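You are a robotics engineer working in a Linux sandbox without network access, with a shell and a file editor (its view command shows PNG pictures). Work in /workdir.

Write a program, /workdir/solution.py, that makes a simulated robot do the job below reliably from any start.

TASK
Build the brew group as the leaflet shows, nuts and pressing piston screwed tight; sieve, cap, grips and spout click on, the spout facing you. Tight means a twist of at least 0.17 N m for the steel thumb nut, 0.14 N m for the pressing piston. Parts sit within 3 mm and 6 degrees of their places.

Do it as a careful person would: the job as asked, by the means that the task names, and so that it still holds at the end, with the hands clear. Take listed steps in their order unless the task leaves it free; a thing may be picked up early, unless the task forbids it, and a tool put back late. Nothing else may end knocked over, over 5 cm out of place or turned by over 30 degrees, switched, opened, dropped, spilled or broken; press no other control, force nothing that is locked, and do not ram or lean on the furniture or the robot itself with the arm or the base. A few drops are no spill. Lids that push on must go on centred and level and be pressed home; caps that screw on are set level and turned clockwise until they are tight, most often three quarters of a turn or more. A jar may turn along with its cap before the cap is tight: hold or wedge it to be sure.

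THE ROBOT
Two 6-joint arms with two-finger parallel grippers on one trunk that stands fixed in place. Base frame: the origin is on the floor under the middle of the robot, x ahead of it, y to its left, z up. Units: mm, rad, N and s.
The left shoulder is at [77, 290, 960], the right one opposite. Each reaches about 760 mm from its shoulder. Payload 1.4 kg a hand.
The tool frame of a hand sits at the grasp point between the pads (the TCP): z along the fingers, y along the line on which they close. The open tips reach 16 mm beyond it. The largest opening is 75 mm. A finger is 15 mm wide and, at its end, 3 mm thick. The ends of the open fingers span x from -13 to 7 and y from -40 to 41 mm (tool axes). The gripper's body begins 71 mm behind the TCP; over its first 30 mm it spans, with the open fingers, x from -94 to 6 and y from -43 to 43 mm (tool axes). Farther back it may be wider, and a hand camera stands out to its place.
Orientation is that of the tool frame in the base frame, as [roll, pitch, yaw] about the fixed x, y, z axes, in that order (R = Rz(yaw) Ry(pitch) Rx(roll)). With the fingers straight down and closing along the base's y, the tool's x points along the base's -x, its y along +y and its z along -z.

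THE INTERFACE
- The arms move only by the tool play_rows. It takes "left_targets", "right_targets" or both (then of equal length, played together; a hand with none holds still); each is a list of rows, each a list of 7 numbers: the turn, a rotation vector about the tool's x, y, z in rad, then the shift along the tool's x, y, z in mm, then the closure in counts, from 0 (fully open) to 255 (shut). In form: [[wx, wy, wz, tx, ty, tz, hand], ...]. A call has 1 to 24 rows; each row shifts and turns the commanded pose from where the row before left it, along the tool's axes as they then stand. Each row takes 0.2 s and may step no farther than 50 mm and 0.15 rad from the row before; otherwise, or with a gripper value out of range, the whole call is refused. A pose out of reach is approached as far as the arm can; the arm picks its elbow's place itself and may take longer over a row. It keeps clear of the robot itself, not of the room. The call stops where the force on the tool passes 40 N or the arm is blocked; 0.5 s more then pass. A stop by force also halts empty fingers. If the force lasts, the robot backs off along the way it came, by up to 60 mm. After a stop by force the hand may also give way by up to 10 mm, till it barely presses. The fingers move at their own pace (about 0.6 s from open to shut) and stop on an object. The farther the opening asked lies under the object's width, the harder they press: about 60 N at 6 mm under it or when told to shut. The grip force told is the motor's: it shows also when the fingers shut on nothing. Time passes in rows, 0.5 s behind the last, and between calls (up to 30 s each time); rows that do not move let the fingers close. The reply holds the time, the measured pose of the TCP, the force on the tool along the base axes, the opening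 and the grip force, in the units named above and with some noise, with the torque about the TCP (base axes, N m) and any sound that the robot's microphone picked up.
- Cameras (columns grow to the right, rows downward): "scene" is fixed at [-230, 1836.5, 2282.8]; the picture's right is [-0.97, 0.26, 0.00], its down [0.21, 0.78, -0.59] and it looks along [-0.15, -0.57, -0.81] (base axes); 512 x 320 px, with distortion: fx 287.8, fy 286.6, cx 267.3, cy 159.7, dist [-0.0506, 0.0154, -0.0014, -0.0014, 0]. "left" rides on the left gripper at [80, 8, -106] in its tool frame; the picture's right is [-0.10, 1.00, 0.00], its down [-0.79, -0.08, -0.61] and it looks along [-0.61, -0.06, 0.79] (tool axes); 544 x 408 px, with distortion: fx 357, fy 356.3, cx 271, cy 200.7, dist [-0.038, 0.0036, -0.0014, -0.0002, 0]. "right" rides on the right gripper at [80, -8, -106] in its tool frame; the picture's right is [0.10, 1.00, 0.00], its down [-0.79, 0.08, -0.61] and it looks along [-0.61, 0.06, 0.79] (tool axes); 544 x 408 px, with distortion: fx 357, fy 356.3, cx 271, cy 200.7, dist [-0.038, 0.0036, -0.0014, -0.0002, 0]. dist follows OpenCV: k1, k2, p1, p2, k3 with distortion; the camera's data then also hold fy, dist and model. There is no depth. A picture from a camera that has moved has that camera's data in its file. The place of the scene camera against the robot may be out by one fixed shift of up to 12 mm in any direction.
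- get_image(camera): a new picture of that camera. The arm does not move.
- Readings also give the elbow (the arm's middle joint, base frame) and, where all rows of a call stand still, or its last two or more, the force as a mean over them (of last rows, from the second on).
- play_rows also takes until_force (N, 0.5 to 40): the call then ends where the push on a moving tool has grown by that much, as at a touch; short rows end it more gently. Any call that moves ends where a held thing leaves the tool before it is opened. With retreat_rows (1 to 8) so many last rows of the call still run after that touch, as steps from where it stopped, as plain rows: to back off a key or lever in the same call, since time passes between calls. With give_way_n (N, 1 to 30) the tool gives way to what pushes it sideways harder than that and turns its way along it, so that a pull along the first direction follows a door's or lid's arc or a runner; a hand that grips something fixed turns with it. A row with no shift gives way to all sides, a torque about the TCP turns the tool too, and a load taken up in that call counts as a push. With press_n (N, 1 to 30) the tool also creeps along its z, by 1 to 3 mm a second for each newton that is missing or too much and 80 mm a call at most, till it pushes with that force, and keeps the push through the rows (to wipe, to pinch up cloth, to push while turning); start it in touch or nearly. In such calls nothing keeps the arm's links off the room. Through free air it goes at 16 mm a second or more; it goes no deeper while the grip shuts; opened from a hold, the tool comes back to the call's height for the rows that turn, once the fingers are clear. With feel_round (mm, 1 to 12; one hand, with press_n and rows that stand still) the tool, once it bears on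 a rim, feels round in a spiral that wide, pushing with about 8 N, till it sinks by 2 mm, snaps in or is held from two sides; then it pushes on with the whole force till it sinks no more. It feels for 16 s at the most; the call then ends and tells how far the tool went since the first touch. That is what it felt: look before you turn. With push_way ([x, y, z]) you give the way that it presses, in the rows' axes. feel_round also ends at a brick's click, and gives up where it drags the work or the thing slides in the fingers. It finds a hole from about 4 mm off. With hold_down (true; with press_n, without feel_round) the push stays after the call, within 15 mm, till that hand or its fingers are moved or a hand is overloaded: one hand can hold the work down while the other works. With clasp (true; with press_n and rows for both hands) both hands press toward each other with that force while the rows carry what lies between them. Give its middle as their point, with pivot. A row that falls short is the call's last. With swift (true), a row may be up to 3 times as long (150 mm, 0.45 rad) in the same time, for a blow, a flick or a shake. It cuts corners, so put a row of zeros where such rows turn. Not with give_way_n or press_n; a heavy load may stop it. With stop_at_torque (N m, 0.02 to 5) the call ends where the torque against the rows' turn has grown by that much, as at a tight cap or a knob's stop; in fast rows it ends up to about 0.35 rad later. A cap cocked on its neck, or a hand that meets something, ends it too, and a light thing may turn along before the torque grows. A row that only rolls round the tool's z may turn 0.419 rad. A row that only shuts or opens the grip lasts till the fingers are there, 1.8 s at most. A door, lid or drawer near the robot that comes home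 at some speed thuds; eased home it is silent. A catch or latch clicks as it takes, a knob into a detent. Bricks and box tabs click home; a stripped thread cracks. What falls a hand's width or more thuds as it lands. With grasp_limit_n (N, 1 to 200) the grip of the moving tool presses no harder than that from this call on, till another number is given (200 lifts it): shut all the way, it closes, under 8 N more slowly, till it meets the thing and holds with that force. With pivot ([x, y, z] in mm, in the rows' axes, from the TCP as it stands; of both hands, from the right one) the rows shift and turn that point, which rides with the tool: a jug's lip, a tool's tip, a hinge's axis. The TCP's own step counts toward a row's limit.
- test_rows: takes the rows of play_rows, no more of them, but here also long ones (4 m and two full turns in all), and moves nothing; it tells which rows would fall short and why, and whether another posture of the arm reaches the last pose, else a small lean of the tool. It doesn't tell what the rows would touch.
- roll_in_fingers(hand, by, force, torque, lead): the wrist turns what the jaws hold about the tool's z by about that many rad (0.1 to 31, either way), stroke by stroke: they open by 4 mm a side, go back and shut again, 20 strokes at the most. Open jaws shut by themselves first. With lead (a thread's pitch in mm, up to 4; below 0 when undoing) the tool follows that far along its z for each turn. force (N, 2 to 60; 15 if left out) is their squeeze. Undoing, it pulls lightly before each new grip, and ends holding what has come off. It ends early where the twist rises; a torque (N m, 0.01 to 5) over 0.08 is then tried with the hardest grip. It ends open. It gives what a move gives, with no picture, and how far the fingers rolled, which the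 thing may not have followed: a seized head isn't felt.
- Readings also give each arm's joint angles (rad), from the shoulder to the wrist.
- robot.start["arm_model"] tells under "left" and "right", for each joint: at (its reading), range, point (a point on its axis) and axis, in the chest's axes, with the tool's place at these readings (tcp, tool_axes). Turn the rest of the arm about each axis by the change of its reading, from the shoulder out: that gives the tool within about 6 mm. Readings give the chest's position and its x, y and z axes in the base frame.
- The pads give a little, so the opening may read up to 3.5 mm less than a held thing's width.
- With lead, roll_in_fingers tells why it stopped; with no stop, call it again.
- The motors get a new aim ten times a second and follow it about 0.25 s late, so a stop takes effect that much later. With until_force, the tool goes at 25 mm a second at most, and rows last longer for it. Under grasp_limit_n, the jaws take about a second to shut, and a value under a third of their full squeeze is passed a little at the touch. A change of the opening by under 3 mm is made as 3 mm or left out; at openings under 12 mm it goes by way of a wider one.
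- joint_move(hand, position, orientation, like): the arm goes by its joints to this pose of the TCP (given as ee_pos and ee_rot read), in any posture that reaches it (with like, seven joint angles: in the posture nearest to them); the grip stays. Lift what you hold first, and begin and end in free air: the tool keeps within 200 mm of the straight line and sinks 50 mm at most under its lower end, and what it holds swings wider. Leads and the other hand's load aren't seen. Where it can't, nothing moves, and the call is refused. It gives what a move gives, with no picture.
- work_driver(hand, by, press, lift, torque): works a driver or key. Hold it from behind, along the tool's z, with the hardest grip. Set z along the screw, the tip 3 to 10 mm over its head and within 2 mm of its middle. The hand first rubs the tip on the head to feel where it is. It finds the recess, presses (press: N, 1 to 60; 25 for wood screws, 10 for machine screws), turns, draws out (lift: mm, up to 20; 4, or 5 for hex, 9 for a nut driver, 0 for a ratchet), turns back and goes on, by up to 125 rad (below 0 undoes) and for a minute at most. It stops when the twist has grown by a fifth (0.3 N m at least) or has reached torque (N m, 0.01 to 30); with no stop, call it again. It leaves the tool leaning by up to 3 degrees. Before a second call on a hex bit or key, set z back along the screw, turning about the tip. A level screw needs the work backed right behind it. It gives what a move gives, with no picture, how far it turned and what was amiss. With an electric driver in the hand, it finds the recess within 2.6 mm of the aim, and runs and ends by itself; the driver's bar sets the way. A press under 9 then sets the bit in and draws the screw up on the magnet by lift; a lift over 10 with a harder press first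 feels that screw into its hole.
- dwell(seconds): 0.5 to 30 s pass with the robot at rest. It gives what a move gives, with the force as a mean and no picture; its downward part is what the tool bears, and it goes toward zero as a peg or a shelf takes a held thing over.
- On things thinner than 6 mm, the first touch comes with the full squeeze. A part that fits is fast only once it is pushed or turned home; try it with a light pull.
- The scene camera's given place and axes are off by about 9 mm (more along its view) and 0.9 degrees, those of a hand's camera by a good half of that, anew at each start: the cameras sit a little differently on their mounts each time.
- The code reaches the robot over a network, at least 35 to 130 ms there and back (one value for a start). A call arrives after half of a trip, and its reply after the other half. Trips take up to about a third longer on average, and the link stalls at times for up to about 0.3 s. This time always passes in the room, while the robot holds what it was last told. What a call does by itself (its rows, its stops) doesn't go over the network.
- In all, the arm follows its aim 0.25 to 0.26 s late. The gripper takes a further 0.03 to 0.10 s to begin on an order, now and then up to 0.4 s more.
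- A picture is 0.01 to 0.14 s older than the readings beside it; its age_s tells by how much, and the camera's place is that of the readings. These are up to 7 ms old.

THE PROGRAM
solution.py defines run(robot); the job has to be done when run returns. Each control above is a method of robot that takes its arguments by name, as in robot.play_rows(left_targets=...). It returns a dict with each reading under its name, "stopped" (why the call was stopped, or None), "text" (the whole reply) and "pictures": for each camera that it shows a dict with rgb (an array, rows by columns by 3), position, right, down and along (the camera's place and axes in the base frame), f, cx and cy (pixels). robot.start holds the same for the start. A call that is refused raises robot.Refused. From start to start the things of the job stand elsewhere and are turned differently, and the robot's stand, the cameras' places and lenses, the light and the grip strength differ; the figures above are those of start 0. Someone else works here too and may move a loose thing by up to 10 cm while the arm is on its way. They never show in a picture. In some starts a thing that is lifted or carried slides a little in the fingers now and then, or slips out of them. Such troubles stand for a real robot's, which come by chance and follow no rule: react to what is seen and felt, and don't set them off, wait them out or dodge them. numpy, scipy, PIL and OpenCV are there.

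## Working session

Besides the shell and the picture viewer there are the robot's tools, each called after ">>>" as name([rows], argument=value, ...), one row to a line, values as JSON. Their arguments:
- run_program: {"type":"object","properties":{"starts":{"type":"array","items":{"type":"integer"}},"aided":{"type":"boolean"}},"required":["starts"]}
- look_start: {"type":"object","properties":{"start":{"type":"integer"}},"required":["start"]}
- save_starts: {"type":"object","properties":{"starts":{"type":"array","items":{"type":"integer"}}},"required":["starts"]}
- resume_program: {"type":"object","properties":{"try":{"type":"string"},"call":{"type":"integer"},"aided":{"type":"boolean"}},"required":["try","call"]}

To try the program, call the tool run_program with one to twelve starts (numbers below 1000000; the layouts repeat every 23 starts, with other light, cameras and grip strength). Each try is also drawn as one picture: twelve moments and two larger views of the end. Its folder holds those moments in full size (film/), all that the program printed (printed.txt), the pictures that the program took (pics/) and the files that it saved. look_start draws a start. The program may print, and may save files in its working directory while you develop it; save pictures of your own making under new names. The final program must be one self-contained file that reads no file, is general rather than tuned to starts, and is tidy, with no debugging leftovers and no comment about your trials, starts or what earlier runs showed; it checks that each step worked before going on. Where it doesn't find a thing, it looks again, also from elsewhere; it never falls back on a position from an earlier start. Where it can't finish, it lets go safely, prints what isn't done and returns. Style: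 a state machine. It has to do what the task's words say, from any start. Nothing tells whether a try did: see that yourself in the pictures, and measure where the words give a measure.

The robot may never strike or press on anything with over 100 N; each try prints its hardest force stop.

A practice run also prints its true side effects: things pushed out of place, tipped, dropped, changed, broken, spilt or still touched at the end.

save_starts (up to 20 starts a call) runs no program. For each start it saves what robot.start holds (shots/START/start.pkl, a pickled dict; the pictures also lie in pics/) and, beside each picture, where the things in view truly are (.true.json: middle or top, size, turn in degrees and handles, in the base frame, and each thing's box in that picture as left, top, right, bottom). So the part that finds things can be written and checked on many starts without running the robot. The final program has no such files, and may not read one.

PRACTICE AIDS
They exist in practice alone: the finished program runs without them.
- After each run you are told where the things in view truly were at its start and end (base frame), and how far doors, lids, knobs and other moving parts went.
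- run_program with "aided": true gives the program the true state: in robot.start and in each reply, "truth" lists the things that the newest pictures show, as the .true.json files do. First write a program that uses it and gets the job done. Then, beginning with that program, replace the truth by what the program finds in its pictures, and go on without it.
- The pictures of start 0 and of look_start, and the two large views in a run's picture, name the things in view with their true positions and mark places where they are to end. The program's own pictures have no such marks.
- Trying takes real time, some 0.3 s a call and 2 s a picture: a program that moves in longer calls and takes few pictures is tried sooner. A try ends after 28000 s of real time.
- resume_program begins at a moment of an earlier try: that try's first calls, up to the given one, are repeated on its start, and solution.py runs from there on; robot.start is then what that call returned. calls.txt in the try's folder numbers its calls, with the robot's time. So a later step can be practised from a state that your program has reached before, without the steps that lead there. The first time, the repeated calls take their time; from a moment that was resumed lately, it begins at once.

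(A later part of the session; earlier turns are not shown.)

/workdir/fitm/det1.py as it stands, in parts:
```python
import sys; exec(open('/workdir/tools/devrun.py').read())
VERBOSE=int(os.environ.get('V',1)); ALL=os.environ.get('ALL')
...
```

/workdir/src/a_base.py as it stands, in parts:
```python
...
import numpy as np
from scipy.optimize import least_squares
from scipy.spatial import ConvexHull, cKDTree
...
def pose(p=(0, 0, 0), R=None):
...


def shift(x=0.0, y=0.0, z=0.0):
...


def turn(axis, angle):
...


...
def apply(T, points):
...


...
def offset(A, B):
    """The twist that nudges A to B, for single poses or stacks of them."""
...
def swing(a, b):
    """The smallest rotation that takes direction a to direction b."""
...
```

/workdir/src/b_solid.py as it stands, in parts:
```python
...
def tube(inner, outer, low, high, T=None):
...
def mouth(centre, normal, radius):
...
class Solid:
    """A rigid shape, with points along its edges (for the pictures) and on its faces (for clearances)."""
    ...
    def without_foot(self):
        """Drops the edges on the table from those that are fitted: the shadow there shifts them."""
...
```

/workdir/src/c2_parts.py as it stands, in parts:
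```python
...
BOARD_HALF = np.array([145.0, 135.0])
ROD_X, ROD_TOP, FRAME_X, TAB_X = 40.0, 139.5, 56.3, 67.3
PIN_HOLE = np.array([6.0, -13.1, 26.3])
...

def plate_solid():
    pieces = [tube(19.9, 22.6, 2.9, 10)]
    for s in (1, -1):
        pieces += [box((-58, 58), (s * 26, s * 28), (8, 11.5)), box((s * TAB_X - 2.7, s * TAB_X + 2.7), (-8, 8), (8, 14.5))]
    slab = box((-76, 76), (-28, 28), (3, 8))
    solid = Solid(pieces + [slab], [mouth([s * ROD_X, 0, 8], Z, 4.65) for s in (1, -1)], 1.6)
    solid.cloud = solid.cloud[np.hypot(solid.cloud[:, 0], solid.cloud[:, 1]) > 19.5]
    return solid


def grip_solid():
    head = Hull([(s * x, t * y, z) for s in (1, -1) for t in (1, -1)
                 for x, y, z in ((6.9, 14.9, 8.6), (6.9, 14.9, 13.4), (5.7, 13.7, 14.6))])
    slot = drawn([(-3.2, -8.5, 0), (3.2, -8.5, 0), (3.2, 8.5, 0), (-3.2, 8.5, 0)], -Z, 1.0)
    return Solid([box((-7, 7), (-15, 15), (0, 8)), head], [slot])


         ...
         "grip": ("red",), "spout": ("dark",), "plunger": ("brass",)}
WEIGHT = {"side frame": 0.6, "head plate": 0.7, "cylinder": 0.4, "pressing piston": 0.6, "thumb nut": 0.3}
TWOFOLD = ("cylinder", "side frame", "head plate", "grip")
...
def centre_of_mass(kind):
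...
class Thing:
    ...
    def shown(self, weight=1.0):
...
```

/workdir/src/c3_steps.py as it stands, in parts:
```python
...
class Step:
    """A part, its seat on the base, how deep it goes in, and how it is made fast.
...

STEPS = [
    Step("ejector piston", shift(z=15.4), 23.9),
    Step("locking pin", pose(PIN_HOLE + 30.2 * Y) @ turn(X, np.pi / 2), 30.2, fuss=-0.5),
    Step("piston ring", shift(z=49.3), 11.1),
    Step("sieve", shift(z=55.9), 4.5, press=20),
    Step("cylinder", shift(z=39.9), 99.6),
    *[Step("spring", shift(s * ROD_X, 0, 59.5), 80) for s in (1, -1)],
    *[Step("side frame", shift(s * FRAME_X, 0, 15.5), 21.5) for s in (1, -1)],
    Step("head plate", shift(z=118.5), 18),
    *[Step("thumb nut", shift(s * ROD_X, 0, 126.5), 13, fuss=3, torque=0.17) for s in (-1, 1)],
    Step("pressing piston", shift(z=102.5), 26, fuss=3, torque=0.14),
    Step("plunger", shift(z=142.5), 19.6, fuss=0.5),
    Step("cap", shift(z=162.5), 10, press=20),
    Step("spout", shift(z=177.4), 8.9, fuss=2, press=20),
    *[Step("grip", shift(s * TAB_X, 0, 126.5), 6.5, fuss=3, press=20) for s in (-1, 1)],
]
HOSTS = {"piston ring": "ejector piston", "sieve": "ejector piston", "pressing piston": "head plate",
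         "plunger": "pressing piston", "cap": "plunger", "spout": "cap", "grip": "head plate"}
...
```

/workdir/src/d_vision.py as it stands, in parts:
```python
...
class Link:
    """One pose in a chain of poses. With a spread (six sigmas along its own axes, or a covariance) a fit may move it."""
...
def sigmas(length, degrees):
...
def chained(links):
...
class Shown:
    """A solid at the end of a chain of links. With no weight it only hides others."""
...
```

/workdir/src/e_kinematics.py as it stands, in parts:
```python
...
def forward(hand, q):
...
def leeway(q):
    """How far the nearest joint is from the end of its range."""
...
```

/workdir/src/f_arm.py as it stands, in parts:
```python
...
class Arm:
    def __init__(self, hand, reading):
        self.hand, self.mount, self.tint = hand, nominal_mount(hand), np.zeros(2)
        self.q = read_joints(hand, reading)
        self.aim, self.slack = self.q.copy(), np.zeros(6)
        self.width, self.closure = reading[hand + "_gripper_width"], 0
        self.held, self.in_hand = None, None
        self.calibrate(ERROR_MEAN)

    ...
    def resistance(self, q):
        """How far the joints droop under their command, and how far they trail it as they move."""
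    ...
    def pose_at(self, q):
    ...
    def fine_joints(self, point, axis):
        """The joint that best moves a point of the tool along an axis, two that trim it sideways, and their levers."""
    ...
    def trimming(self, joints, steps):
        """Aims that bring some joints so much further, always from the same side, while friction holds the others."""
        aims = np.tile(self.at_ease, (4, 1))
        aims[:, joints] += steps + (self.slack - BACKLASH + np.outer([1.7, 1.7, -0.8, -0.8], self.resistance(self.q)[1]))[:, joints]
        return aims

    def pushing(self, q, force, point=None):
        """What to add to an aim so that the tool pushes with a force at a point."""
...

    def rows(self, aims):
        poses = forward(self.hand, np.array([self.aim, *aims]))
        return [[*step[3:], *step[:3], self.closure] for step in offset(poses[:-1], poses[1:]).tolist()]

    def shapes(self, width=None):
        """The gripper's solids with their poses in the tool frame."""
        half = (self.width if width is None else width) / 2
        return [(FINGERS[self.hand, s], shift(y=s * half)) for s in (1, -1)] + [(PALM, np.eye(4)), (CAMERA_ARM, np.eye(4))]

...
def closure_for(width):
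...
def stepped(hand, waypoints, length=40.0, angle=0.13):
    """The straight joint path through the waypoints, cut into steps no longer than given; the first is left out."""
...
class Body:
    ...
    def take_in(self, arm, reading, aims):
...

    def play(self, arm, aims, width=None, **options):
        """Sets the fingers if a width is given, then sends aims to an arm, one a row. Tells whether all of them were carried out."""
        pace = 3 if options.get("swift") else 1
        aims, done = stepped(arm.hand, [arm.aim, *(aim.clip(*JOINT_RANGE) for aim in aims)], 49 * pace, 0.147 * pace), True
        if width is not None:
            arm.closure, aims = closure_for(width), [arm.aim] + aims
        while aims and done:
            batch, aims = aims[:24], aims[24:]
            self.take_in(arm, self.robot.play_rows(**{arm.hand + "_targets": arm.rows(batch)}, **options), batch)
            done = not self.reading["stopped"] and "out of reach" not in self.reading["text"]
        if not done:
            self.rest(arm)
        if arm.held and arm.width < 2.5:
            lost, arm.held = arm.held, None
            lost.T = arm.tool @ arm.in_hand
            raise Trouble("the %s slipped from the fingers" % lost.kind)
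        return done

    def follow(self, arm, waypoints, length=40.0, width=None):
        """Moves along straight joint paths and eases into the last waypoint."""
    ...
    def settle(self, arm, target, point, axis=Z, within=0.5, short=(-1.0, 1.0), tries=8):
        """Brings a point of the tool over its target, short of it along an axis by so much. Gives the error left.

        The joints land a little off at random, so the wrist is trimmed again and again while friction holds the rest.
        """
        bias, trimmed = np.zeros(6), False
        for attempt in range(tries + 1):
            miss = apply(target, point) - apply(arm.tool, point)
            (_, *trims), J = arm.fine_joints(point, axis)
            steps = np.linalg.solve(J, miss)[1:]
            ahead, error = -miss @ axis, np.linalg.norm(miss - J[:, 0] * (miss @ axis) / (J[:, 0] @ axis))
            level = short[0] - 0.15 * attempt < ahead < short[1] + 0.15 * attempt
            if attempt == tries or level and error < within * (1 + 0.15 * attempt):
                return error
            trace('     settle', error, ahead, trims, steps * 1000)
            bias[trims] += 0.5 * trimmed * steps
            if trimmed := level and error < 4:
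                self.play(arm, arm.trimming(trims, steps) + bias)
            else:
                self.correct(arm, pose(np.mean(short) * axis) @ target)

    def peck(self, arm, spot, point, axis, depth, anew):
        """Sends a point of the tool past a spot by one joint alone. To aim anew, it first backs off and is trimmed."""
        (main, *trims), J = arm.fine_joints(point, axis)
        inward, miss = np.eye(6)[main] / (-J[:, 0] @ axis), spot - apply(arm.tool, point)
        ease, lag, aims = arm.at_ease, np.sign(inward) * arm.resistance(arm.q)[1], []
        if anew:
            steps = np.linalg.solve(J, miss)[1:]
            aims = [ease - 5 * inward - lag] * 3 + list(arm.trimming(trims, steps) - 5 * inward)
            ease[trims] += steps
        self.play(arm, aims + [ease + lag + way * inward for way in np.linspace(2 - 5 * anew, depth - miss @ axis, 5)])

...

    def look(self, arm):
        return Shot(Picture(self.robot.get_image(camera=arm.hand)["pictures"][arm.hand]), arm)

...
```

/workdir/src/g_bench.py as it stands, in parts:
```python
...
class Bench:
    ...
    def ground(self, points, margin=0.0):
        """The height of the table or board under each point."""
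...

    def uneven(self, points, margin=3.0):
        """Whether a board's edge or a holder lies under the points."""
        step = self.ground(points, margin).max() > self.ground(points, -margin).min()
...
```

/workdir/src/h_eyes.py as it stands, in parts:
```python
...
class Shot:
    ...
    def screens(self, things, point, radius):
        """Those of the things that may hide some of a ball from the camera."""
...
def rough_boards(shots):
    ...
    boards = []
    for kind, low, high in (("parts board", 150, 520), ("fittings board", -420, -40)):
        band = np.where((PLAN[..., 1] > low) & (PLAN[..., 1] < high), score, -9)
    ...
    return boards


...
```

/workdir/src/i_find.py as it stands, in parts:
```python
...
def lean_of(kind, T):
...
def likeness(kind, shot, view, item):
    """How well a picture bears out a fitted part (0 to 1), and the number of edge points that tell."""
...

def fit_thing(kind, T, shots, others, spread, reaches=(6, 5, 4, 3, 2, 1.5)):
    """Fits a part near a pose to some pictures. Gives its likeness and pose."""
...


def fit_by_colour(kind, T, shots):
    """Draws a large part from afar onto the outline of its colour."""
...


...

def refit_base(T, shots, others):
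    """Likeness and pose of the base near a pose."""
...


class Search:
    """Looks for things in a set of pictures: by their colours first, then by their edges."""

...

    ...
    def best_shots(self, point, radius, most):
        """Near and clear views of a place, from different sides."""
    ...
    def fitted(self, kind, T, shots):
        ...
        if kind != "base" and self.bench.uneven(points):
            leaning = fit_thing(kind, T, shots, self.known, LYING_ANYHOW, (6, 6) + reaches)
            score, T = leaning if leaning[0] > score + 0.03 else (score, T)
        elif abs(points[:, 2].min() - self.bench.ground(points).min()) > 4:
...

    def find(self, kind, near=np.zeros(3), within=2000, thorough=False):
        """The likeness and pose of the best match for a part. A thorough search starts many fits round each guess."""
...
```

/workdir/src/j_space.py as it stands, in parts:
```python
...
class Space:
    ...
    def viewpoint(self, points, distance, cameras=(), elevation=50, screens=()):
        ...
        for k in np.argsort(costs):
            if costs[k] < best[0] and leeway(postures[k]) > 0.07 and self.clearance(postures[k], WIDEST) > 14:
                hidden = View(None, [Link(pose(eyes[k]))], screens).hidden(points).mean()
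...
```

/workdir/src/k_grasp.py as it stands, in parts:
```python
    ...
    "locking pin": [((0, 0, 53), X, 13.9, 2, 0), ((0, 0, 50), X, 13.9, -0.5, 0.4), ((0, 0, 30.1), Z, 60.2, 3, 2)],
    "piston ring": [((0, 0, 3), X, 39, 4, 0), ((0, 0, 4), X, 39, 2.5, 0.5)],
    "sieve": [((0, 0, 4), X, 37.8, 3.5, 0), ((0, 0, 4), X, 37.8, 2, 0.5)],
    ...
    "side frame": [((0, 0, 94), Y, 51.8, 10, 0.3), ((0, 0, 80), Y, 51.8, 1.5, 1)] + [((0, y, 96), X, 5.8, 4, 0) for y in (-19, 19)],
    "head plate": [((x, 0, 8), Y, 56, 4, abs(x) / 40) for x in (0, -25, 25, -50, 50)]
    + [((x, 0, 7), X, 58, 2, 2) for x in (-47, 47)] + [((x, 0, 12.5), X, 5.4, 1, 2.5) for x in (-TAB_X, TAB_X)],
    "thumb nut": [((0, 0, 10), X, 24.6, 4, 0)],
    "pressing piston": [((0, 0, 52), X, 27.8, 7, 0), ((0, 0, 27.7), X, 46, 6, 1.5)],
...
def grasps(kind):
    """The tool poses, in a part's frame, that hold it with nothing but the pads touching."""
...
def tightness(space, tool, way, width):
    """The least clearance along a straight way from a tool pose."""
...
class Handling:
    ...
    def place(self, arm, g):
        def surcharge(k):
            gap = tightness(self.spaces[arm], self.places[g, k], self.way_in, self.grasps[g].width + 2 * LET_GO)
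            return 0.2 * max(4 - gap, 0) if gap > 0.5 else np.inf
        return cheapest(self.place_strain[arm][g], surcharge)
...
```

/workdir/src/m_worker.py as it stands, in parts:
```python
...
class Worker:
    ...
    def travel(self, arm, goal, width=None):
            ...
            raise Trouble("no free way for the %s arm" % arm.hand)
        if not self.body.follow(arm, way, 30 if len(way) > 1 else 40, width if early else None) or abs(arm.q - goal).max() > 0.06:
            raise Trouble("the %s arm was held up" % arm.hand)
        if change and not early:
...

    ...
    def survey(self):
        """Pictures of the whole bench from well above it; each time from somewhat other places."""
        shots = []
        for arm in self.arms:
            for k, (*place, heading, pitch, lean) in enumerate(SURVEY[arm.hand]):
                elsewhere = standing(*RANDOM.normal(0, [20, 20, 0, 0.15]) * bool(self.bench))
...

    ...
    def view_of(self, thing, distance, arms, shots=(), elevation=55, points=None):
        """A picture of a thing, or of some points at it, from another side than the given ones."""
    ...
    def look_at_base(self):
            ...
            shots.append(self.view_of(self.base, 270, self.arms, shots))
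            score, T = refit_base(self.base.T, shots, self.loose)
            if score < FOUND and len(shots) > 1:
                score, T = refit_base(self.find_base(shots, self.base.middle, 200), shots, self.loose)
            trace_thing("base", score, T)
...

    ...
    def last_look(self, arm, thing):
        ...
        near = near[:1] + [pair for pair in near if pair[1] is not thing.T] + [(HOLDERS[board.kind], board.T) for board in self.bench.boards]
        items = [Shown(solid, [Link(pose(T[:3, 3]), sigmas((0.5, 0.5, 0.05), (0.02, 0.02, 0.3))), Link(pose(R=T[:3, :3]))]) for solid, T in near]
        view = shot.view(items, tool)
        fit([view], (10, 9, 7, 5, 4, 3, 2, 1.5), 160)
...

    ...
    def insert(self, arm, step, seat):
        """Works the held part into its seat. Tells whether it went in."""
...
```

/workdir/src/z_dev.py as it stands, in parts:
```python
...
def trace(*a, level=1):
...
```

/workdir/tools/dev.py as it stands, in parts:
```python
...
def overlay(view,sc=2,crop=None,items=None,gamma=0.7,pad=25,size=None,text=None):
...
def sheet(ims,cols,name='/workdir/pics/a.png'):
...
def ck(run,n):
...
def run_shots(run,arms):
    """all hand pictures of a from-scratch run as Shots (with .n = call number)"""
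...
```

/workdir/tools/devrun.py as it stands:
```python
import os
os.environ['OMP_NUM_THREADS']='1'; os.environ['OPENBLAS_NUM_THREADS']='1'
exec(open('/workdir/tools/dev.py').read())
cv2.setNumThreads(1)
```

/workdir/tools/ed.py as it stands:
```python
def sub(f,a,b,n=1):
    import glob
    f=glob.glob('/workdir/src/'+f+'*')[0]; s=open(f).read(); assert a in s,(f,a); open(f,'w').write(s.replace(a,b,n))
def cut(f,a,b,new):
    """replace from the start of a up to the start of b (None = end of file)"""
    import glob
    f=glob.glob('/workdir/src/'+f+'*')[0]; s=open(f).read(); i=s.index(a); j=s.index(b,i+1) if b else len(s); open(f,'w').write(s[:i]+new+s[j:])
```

View /workdir/start0/pics/000_scene.png

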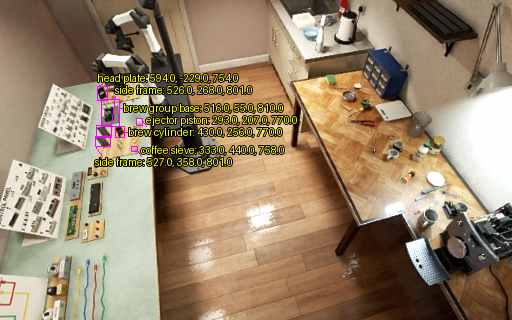

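```bash
cd /workdir && cat > /tmp/e1.py <<'EOF'
import sys; sys.path.insert(0,'/workdir/tools')
from ed import *
# --- models
cut('c2','def plate_solid','def grip_solid','''def plate_solid():
    pieces = [box((-76, 76), (-28, 28), (1.1, 6.4)), box((-73, 73), (-25, 25), (0, 1.1)), tube(19.9, 22.6, -0.01, 8.4)]
    for s in (1, -1):
        pieces += [box((-58, 58), (s * 25.4, s * 28), (6.4, 10.3)), box((s * TAB_X - 3, s * TAB_X + 3), (-8, 8), (6.4, 13.9))]
    solid = Solid(pieces, [mouth([s * ROD_X, 0, 6.4], Z, 4.7) for s in (1, -1)], 1.6).without_foot()
    solid.cloud = solid.cloud[np.hypot(solid.cloud[:, 0], solid.cloud[:, 1]) > 19.5]
    return solid


''')
sub('c2','56.3, 67.3','56.2, 67.1')
sub('c2','"side frame": 0.6,','"side frame": 0.9,')
cut('c3','STEPS = [','HOSTS','''STEPS = [
    Step("ejector piston", shift(z=15.7), 24),
    Step("locking pin", pose(PIN_HOLE + 30.2 * Y) @ turn(X, np.pi / 2), 30.2, fuss=-0.5),
    Step("piston ring", shift(z=49.6), 11.1),
    Step("sieve", shift(z=56.2), 4.5, press=22),
    Step("cylinder", shift(z=41.5), 98),
    *[Step("spring", shift(s * ROD_X, 0, 61.5), 78) for s in (1, -1)],
    *[Step("side frame", shift(s * FRAME_X, 0, 15.7), 22.2) for s in (1, -1)],
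    Step("head plate", shift(z=121.6), 18),
    *[Step("thumb nut", shift(s * ROD_X, 0, 128), 11.5, fuss=3, torque=0.17) for s in (-1, 1)],
    Step("pressing piston", shift(z=104), 26, fuss=3, torque=0.14),
    Step("plunger", shift(z=144), 19.6, fuss=0.5),
    Step("cap", shift(z=164), 10, press=22),
    Step("spout", shift(z=178.9), 8.9, fuss=2, press=22),
    *[Step("grip", shift(s * TAB_X, 0, 128), 7.5, fuss=3, press=22) for s in (-1, 1)],
]
''')
sub('k_','''"piston ring": [((0, 0, 3), X, 39, 4, 0), ((0, 0, 4), X, 39, 2.5, 0.5)]''','''"piston ring": [((0, 0, 3), X, 41, 4, 0), ((0, 0, 4), X, 41, 2.5, 0.5)]''')
cut('k_','    "head plate": [((x, 0, 8)','    "thumb nut"','''    "head plate": [((x, 0, 6.5), Y, 57.5, 4, abs(x) / 40) for x in (0, -25, 25, -50, 50)]
    + [((x, 0, 5.5), X, 58, 2, 2) for x in (-47, 47)] + [((x, 0, 11), X, 6, 2, 2.5) for x in (-TAB_X, TAB_X)],
''')
sub('k_','''            gap = tightness(self.spaces[arm], self.places[g, k], self.way_in, self.grasps[g].width + 2 * LET_GO)
            return 0.2 * max(4 - gap, 0) if gap > 0.5 else np.inf''','''            gap = min(tightness(self.spaces[arm], self.places[g, k], self.way_in, self.grasps[g].width + spare)
                      for spare in (0, 2 * LET_GO))
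            return 0.2 * max(6 - gap, 0) if gap > 0.5 else np.inf''')
sub('j_','leeway(postures[k]) > 0.07 and','leeway(postures[k] - [0, 0, 0.1, 0, 0, 0]) > 0.07 and')
# --- arm
sub('f_','''        self.aim, self.slack = self.q.copy(), np.zeros(6)
''','''        self.aim, self.slack, self.bias = self.q.copy(), np.zeros(6), np.zeros(6)
''')
sub('f_','''        aims[:, joints] += steps + (self.slack - BACKLASH + np.outer([1.7, 1.7, -0.8, -0.8], self.resistance(self.q)[1]))[:, joints]
''','''        swings = np.outer([2.2, 2.2, -0.8, -0.8], self.resistance(self.q)[1])
        aims[:, joints] += steps + (self.slack - BACKLASH + self.bias + swings)[:, joints]
''')
cut('f_','    def rows(self, aims)','    def shapes','''    def rows(self, aims, closures):
        poses = forward(self.hand, np.array([self.aim, *aims]))
        return [[*step[3:], *step[:3], closure] for step, closure in zip(offset(poses[:-1], poses[1:]).tolist(), closures)]

''')
cut('f_','    def play(self','        if not done:','''    def play(self, arm, orders, width=None, **options):
        """Sends aims for the joints and widths for the fingers to an arm, in turn. Tells whether all were carried out."""
        pace, rows, done = 3 if options.get("swift") else 1, [], True
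        for order in orders if width is None else [width, *orders]:
            path = [rows[-1][0] if rows else arm.aim]
            if np.ndim(order):
                path = stepped(arm.hand, path + [order.clip(*JOINT_RANGE)], 49 * pace, 0.147 * pace)
            else:
                arm.closure = closure_for(order)
            rows += [(aim, arm.closure) for aim in path]
        while rows and done:
            (aims, closures), rows = zip(*rows[:24]), rows[24:]
            self.take_in(arm, self.robot.play_rows(**{arm.hand + "_targets": arm.rows(aims, closures)}, **options), aims)
            done = not self.reading["stopped"] and "out of reach" not in self.reading["text"]
''')
sub('f_','bias, trimmed = np.zeros(6), False','trimmed = False')
sub('f_','''            level = short[0]''','''            arm.bias[trims] = (arm.bias[trims] + 0.3 * trimmed * steps).clip(-0.006, 0.006)
            level = short[0]''')
sub('f_','''            bias[trims] += 0.5 * trimmed * steps
''','')
sub('f_','arm.trimming(trims, steps) + bias)','arm.trimming(trims, steps))')
sub('f_',"trace('     settle', error, ahead, trims, steps * 1000)","trace('     settle', error, ahead, trims, steps * 1000, arm.bias[trims] * 1000)")
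sub('f_','level and error < 4:','level and error < 5:')
sub('f_','pose(np.mean(short) * axis)','pose(min(np.mean(short), 5) * axis)')
cut('f_','    def peck(','    def look(','''    def advance(self, arm, point, axis, way):
        """Sends a point of the tool so far along an axis by one joint alone, while friction holds the others."""
        (main, *_), J = arm.fine_joints(point, axis)
        step = np.eye(6)[main] * way / (J[:, 0] @ axis)
        self.play(arm, [arm.at_ease + np.sign(step) * arm.resistance(arm.q)[1] + share * step for share in np.linspace(0.2, 1, 5)])

    def push(self, arm, point, axis, force, stir=0.0):
        """Pushes with a point of the tool against an axis for a moment, while a sideways force goes round."""
        (main, *_), J = arm.fine_joints(point, axis)
        lag = np.eye(6)[main] * np.sign(-J[:, 0] @ axis) * arm.resistance(arm.q)[1]
        efforts = np.r_[0.1, 0.25, 0.45, 0.65, 0.85, np.ones(13 if stir else 3), 0.7, 0.4, 0.15, 0]
        angles, stirs = np.arange(len(efforts)) * 0.9, stir * efforts * np.linspace(0.3, 1.2, len(efforts))
        forces = np.c_[stirs * np.cos(angles), stirs * np.sin(angles), -force * efforts] @ swing(Z, axis).T
        self.play(arm, [arm.at_ease + lag + arm.pushing(arm.q, force, apply(arm.tool, point)) for force in forces])

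''')
# --- finding
sub('a_','from scipy.optimize import least_squares','from scipy.optimize import least_squares, linprog')
sub('g_','''    def uneven(self''','''    def dropped(self, kind, T):
        """The pose in which a part comes to rest on the table, boards and holders under it."""
        cloud, centre = apply(T, SOLIDS[kind].cloud), apply(T, centre_of_mass(kind))
        tops = [self.holders[near, 2].max(initial=0) for near in cKDTree(self.holders[:, :2]).query_ball_point(cloud[:, :2], 2)]
        rise = np.maximum(self.ground(cloud), tops) - cloud[:, 2]
        slope_x, slope_y, lift = linprog(Z, -((cloud - centre) * [1, 1, 0] + Z), -rise, bounds=[(-0.4, 0.4)] * 2 + [(None, None)]).x
        return pose(centre + lift * Z, rot([slope_y, -slope_x, 0])) @ pose(-centre) @ T

    def uneven(self''')
cut('i_','def fit_thing','def fit_by_colour','''def fit_thing(kind, T, shots, others, spread, reaches=(6, 5, 4, 3, 2, 1.5), riders=()):
    """Fits a part near a pose to some pictures, with the things that ride on it. Gives its likeness and pose."""
    middle, things = apply(T, SOLIDS[kind].middle), [Thing(kind, np.eye(4)), *riders]
    place = Link(pose(middle), spread)
    items = [Shown(thing.solid, [place, Link(pose(-middle) @ T @ thing.T)]) for thing in things]
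    views = [shot.view(items + shot.screens(others, middle, SOLIDS[kind].radius), Link(shot.tool, sigmas(0.25, 0.02)))
             for shot in shots]
    fit(views, reaches, 160)
    scores, counts, distances = np.transpose([(*likeness(thing.kind, shot, view, item), np.linalg.norm(shot.camera[:3, 3] - middle))
                                              for shot, view in zip(shots, views) for thing, item in zip(things, items)])
    counts *= (300 / distances) ** 2
    return scores @ counts / (counts.sum() + 10), chained(items[0].links)


''')
cut('i_','def refit_base','class Search','''def refit_base(T, shots, others, riders):
    """Likeness and pose of the base near a pose."""
    starts = [fit_by_colour("base", T, shots), *[T @ turn(Z, yaw * DEG) for yaw in (0, -9, 9)]]
    return max((fit_thing("base", T, shots, others, LYING_FLAT, (12, 9, 7, 5, 3, 2, 1.5), riders) for T in starts), key=first)


''')
sub('i_','''            leaning = fit_thing(kind, T, shots, self.known, LYING_ANYHOW, (6, 6) + reaches)
''','''            aside = [0 * X, 5 * X, -5 * X, 5 * Y, -5 * Y] if SOLIDS[kind].radius > 50 else [0 * X]
            starts = [T] + [self.bench.dropped(kind, pose(move) @ T) for move in aside]
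            leaning = max((fit_thing(kind, T, shots, self.known, LYING_ANYHOW, (6, 6) + reaches) for T in starts), key=first)
''')
# --- worker
sub('m_','''        if not self.body.follow(arm, way, 30 if len(way) > 1 else 40, width if early else None) or abs(arm.q - goal).max() > 0.06:
''','''        done = self.body.follow(arm, way, 30 if len(way) > 1 else 40, width if early else None)
        if not done or (abs(offset(arm.pose_at(goal), arm.tool)) > sigmas(16, 4)).any():
''')
sub('m_','''        shots = []
        for _ in range(3):
            shots.append(self.view_of(self.base''','''        shots, riders = [], [Thing(thing.kind, inv(self.base.T) @ thing.T) for thing in self.built]
        for _ in range(3):
            shots.append(self.view_of(self.base''')
sub('m_','refit_base(self.base.T, shots, self.loose)','refit_base(self.base.T, shots, self.loose, riders)')
sub('m_','200), shots, self.loose)','200), shots, self.loose, riders)')
sub('m_','''        items = [Shown(solid, [Link(pose(T[:3, 3]), sigmas((0.5, 0.5, 0.05), (0.02, 0.02, 0.3))), Link(pose(R=T[:3, :3]))]) for solid, T in near]
''','''        spreads = np.outer([3] + [1] * len(near), sigmas((0.5, 0.5, 0.05), (0.02, 0.02, 0.3)))
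        items = [Shown(solid, [Link(pose(T[:3, 3]), spread), Link(pose(R=T[:3, :3]))]) for (solid, T), spread in zip(near, spreads)]
''')
EOF
python3 /tmp/e1.py && grep -n "head plate\|thumb nut" runs/021_start1/out.txt | cut -c1-170 | head -30; cat fitm/det1.py
```

```text
2:  42   found head plate 0.47 [630.0, -247.0, 751.0] yaw 77 lean 5 off [3.9, 3.5, -7.7] true yaw -103.0 tilt 16
13:  42   found thumb nut 0.54 [538.0, -170.0, 755.0] yaw 4 lean 0 off [2.6, 2.0, 0.4] true yaw -14.0 tilt 0
14:  42   found thumb nut 0.51 [559.0, -110.0, 755.0] yaw -6 lean 3 off [2.4, 1.7, -0.3] true yaw -163.0 tilt 0
20:  42 == choose head plate cpu 44 wall 153 pics 18 t 66
21:  42 == clear_way head plate cpu 44 wall 153 pics 18 t 66
26:  57 == clear_way head plate cpu 47 wall 221 pics 21 t 127
32:  76 == clear_way head plate cpu 53 wall 294 pics 24 t 171
33:  76 == place_base head plate cpu 53 wall 294 pics 24 t 171
37:  85 == place_base head plate cpu 54 wall 329 pics 25 t 192
41:  94 == place_base head plate cpu 56 wall 366 pics 26 t 214
45: 103 == place_base head plate cpu 57 wall 401 pics 27 t 236
48: 111 == place_base head plate cpu 58 wall 429 pics 28 t 254
51: 119 == place_base head plate cpu 59 wall 451 pics 29 t 271
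54: 127 == place_base head plate cpu 60 wall 478 pics 30 t 289
57: 135 == place_base head plate cpu 61 wall 500 pics 31 t 307
60: 144 == place_base head plate cpu 63 wall 527 pics 32 t 331
63: 152 == place_base head plate cpu 64 wall 548 pics 33 t 348
65: 154 == choose head plate cpu 64 wall 552 pics 34 t 350
66: 154 == fetch head plate cpu 64 wall 552 pics 34 t 350
67: 158   found head plate 0.42 [629.0, -251.0, 752.0] yaw 76 lean 6 off [2.9, 0.5, -6.5] true yaw -103.0 tilt 16
68: 161   found head plate 0.42 [631.0, -251.0, 751.0] yaw 77 lean 5 off [4.6, 0.3, -7.6] true yaw -103.0 tilt 16
70: 163   take head plate right 0.49 [-0.8, -2.0, 0.2]
80: 181 == fetch head plate cpu 74 wall 632 pics 38 t 403
82: 185 == recover head plate cpu 74 wall 644 pics 39 t 414
84: 227   found head plate 0.75 [565.0, 40.0, 745.0] yaw 47 lean 0 off [0.7, 2.9, -1.7] true yaw -133.0 tilt 0
85: 227   found thumb nut 0.52 [530.0, -165.0, 755.0] yaw -7 lean 0 off [2.4, 1.6, 0.4] true yaw -15.0 tilt 0
86: 227   found thumb nut 0.28 [368.0, 438.0, 763.0] yaw 4 lean 0 off [-182.6, 546.1, 8.2] true yaw -164.0 tilt 0
87: 227 == choose head plate cpu 84 wall 748 pics 58 t 483
88: 227 == fetch head plate cpu 84 wall 748 pics 58 t 483
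89: 232   found head plate 0.65 [566.0, 40.0, 745.0] yaw 47 lean 0 off [1.6, 3.0, -1.8] true yaw -133.0 tilt 0
import sys; exec(open('/workdir/tools/devrun.py').read())
VERBOSE=int(os.environ.get('V',1)); ALL=os.environ.get('ALL')
for st in map(int,sys.argv[1:]):
    arms,shots,truth,B=calibrated(st); bench=Bench(B[:2],*colour_plan(shots,'table')); S=Search(bench,shots,[]); t0=time.time(); out=[]
    for kind in PAINT:
        for n in range(2 if kind in('spring','side frame','thumb nut','grip') else 1):
            sc,T=S.find(kind)
            if T is None: out.append(f'\n   {kind} NONE'); continue
            th=Thing(kind,T); c=[(np.linalg.norm(th.middle-t['centre']),t) for k,t in truth if k==kind]
            if sc>.42: S.add(th)
            if not c: out.append(f'{kind[:4]} {sc:.2f}?'); continue
            d,t=min(c,key=first); tilt=angle_between(T[:3,2],Z)/DEG
            if kind in EITHER_WAY_UP: tilt=min(tilt,180-tilt)
            dy=wrap(yaw_of(T)/DEG-t['yaw'],360/len(symmetries(kind))) if kind in NOT_ROUND else 0
            dt=0 if kind=='locking pin' else tilt-t['tilt']
            out.append(f"\n   {kind} {sc:.2f} d={(th.middle-t['centre']).round().astype(int).tolist()} tilt {tilt:.0f}/{t['tilt']} dyaw {dy:.0f}\n" if d>4 or abs(dt)>8 or abs(wrap(dy,180 if kind=='base' else 360))>5 or ALL else f'{kind[:4]} {sc*100:.0f}')
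    print(st,f'{time.time()-t0:.0f}s',' '.join(sorted(out,key=lambda o:o[0]=='\n')).replace('\n \n','\n').rstrip(),flush=True)
```

```bash
cd /workdir && cat > fitm/lean1.py <<'EOF'
exec(open('/workdir/tools/devrun.py').read())
VERBOSE=2
ims=[]
for run,c,sel,tc in (('021_start1',154,lambda s:154<s.n<160,(626,-251,758.5)),('021_start1',42,lambda s:s.n<43,(626,-251,758.5))):
    job=ck(run,c); w=job.worker; shots=[s for s in run_shots(run,w.arms) if sel(s)]
    p=[t for t in w.bench.things if t.kind=='head plate'][0]
    S=Search(w.bench,shots,[t for t in w.bench.things if t is not p]); t0=time.time()
    sc,T=S.find('head plate',p.middle,60); th=Thing('head plate',T); print(sc,th.middle-tc,lean_of('head plate',T)/DEG,time.time()-t0)
    for s in S.best_shots(th.middle,80,2):
        it=th.shown(); h=Shown(HOLDERS['fittings board'],[Link(w.bench.boards[1].T)]); ims.append(overlay(s.view([it,h]),crop=it,pad=25,size=420))
sheet(ims,4)
EOF
python3 fitm/lean1.py
```

```text
   0       head plate [640.0, -212.0, 740.0] 2 [(0.6, 15), (0.6, 15), (0.6, 15), (0.37, 174), (0.36, 174), (0.1, 90)]
   0       head plate [628.0, -304.0, 748.0] 2 [(0.23, 17), (0.23, 17), (0.21, 6), (0.37, 174)]
0.5982660658652448 [ 2.63  1.2  -1.04] 15.478738640784178 4.851518869400024
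   0       head plate [636.0, -212.0, 740.0] 4 [(0.66, 15), (0.66, 15), (0.66, 15), (0.2, 120), (0.54, 165), (0.2, 100)]
0.6602422175451491 [ 3.96  2.4  -2.91] 14.933677071357227 5.828422546386719
```

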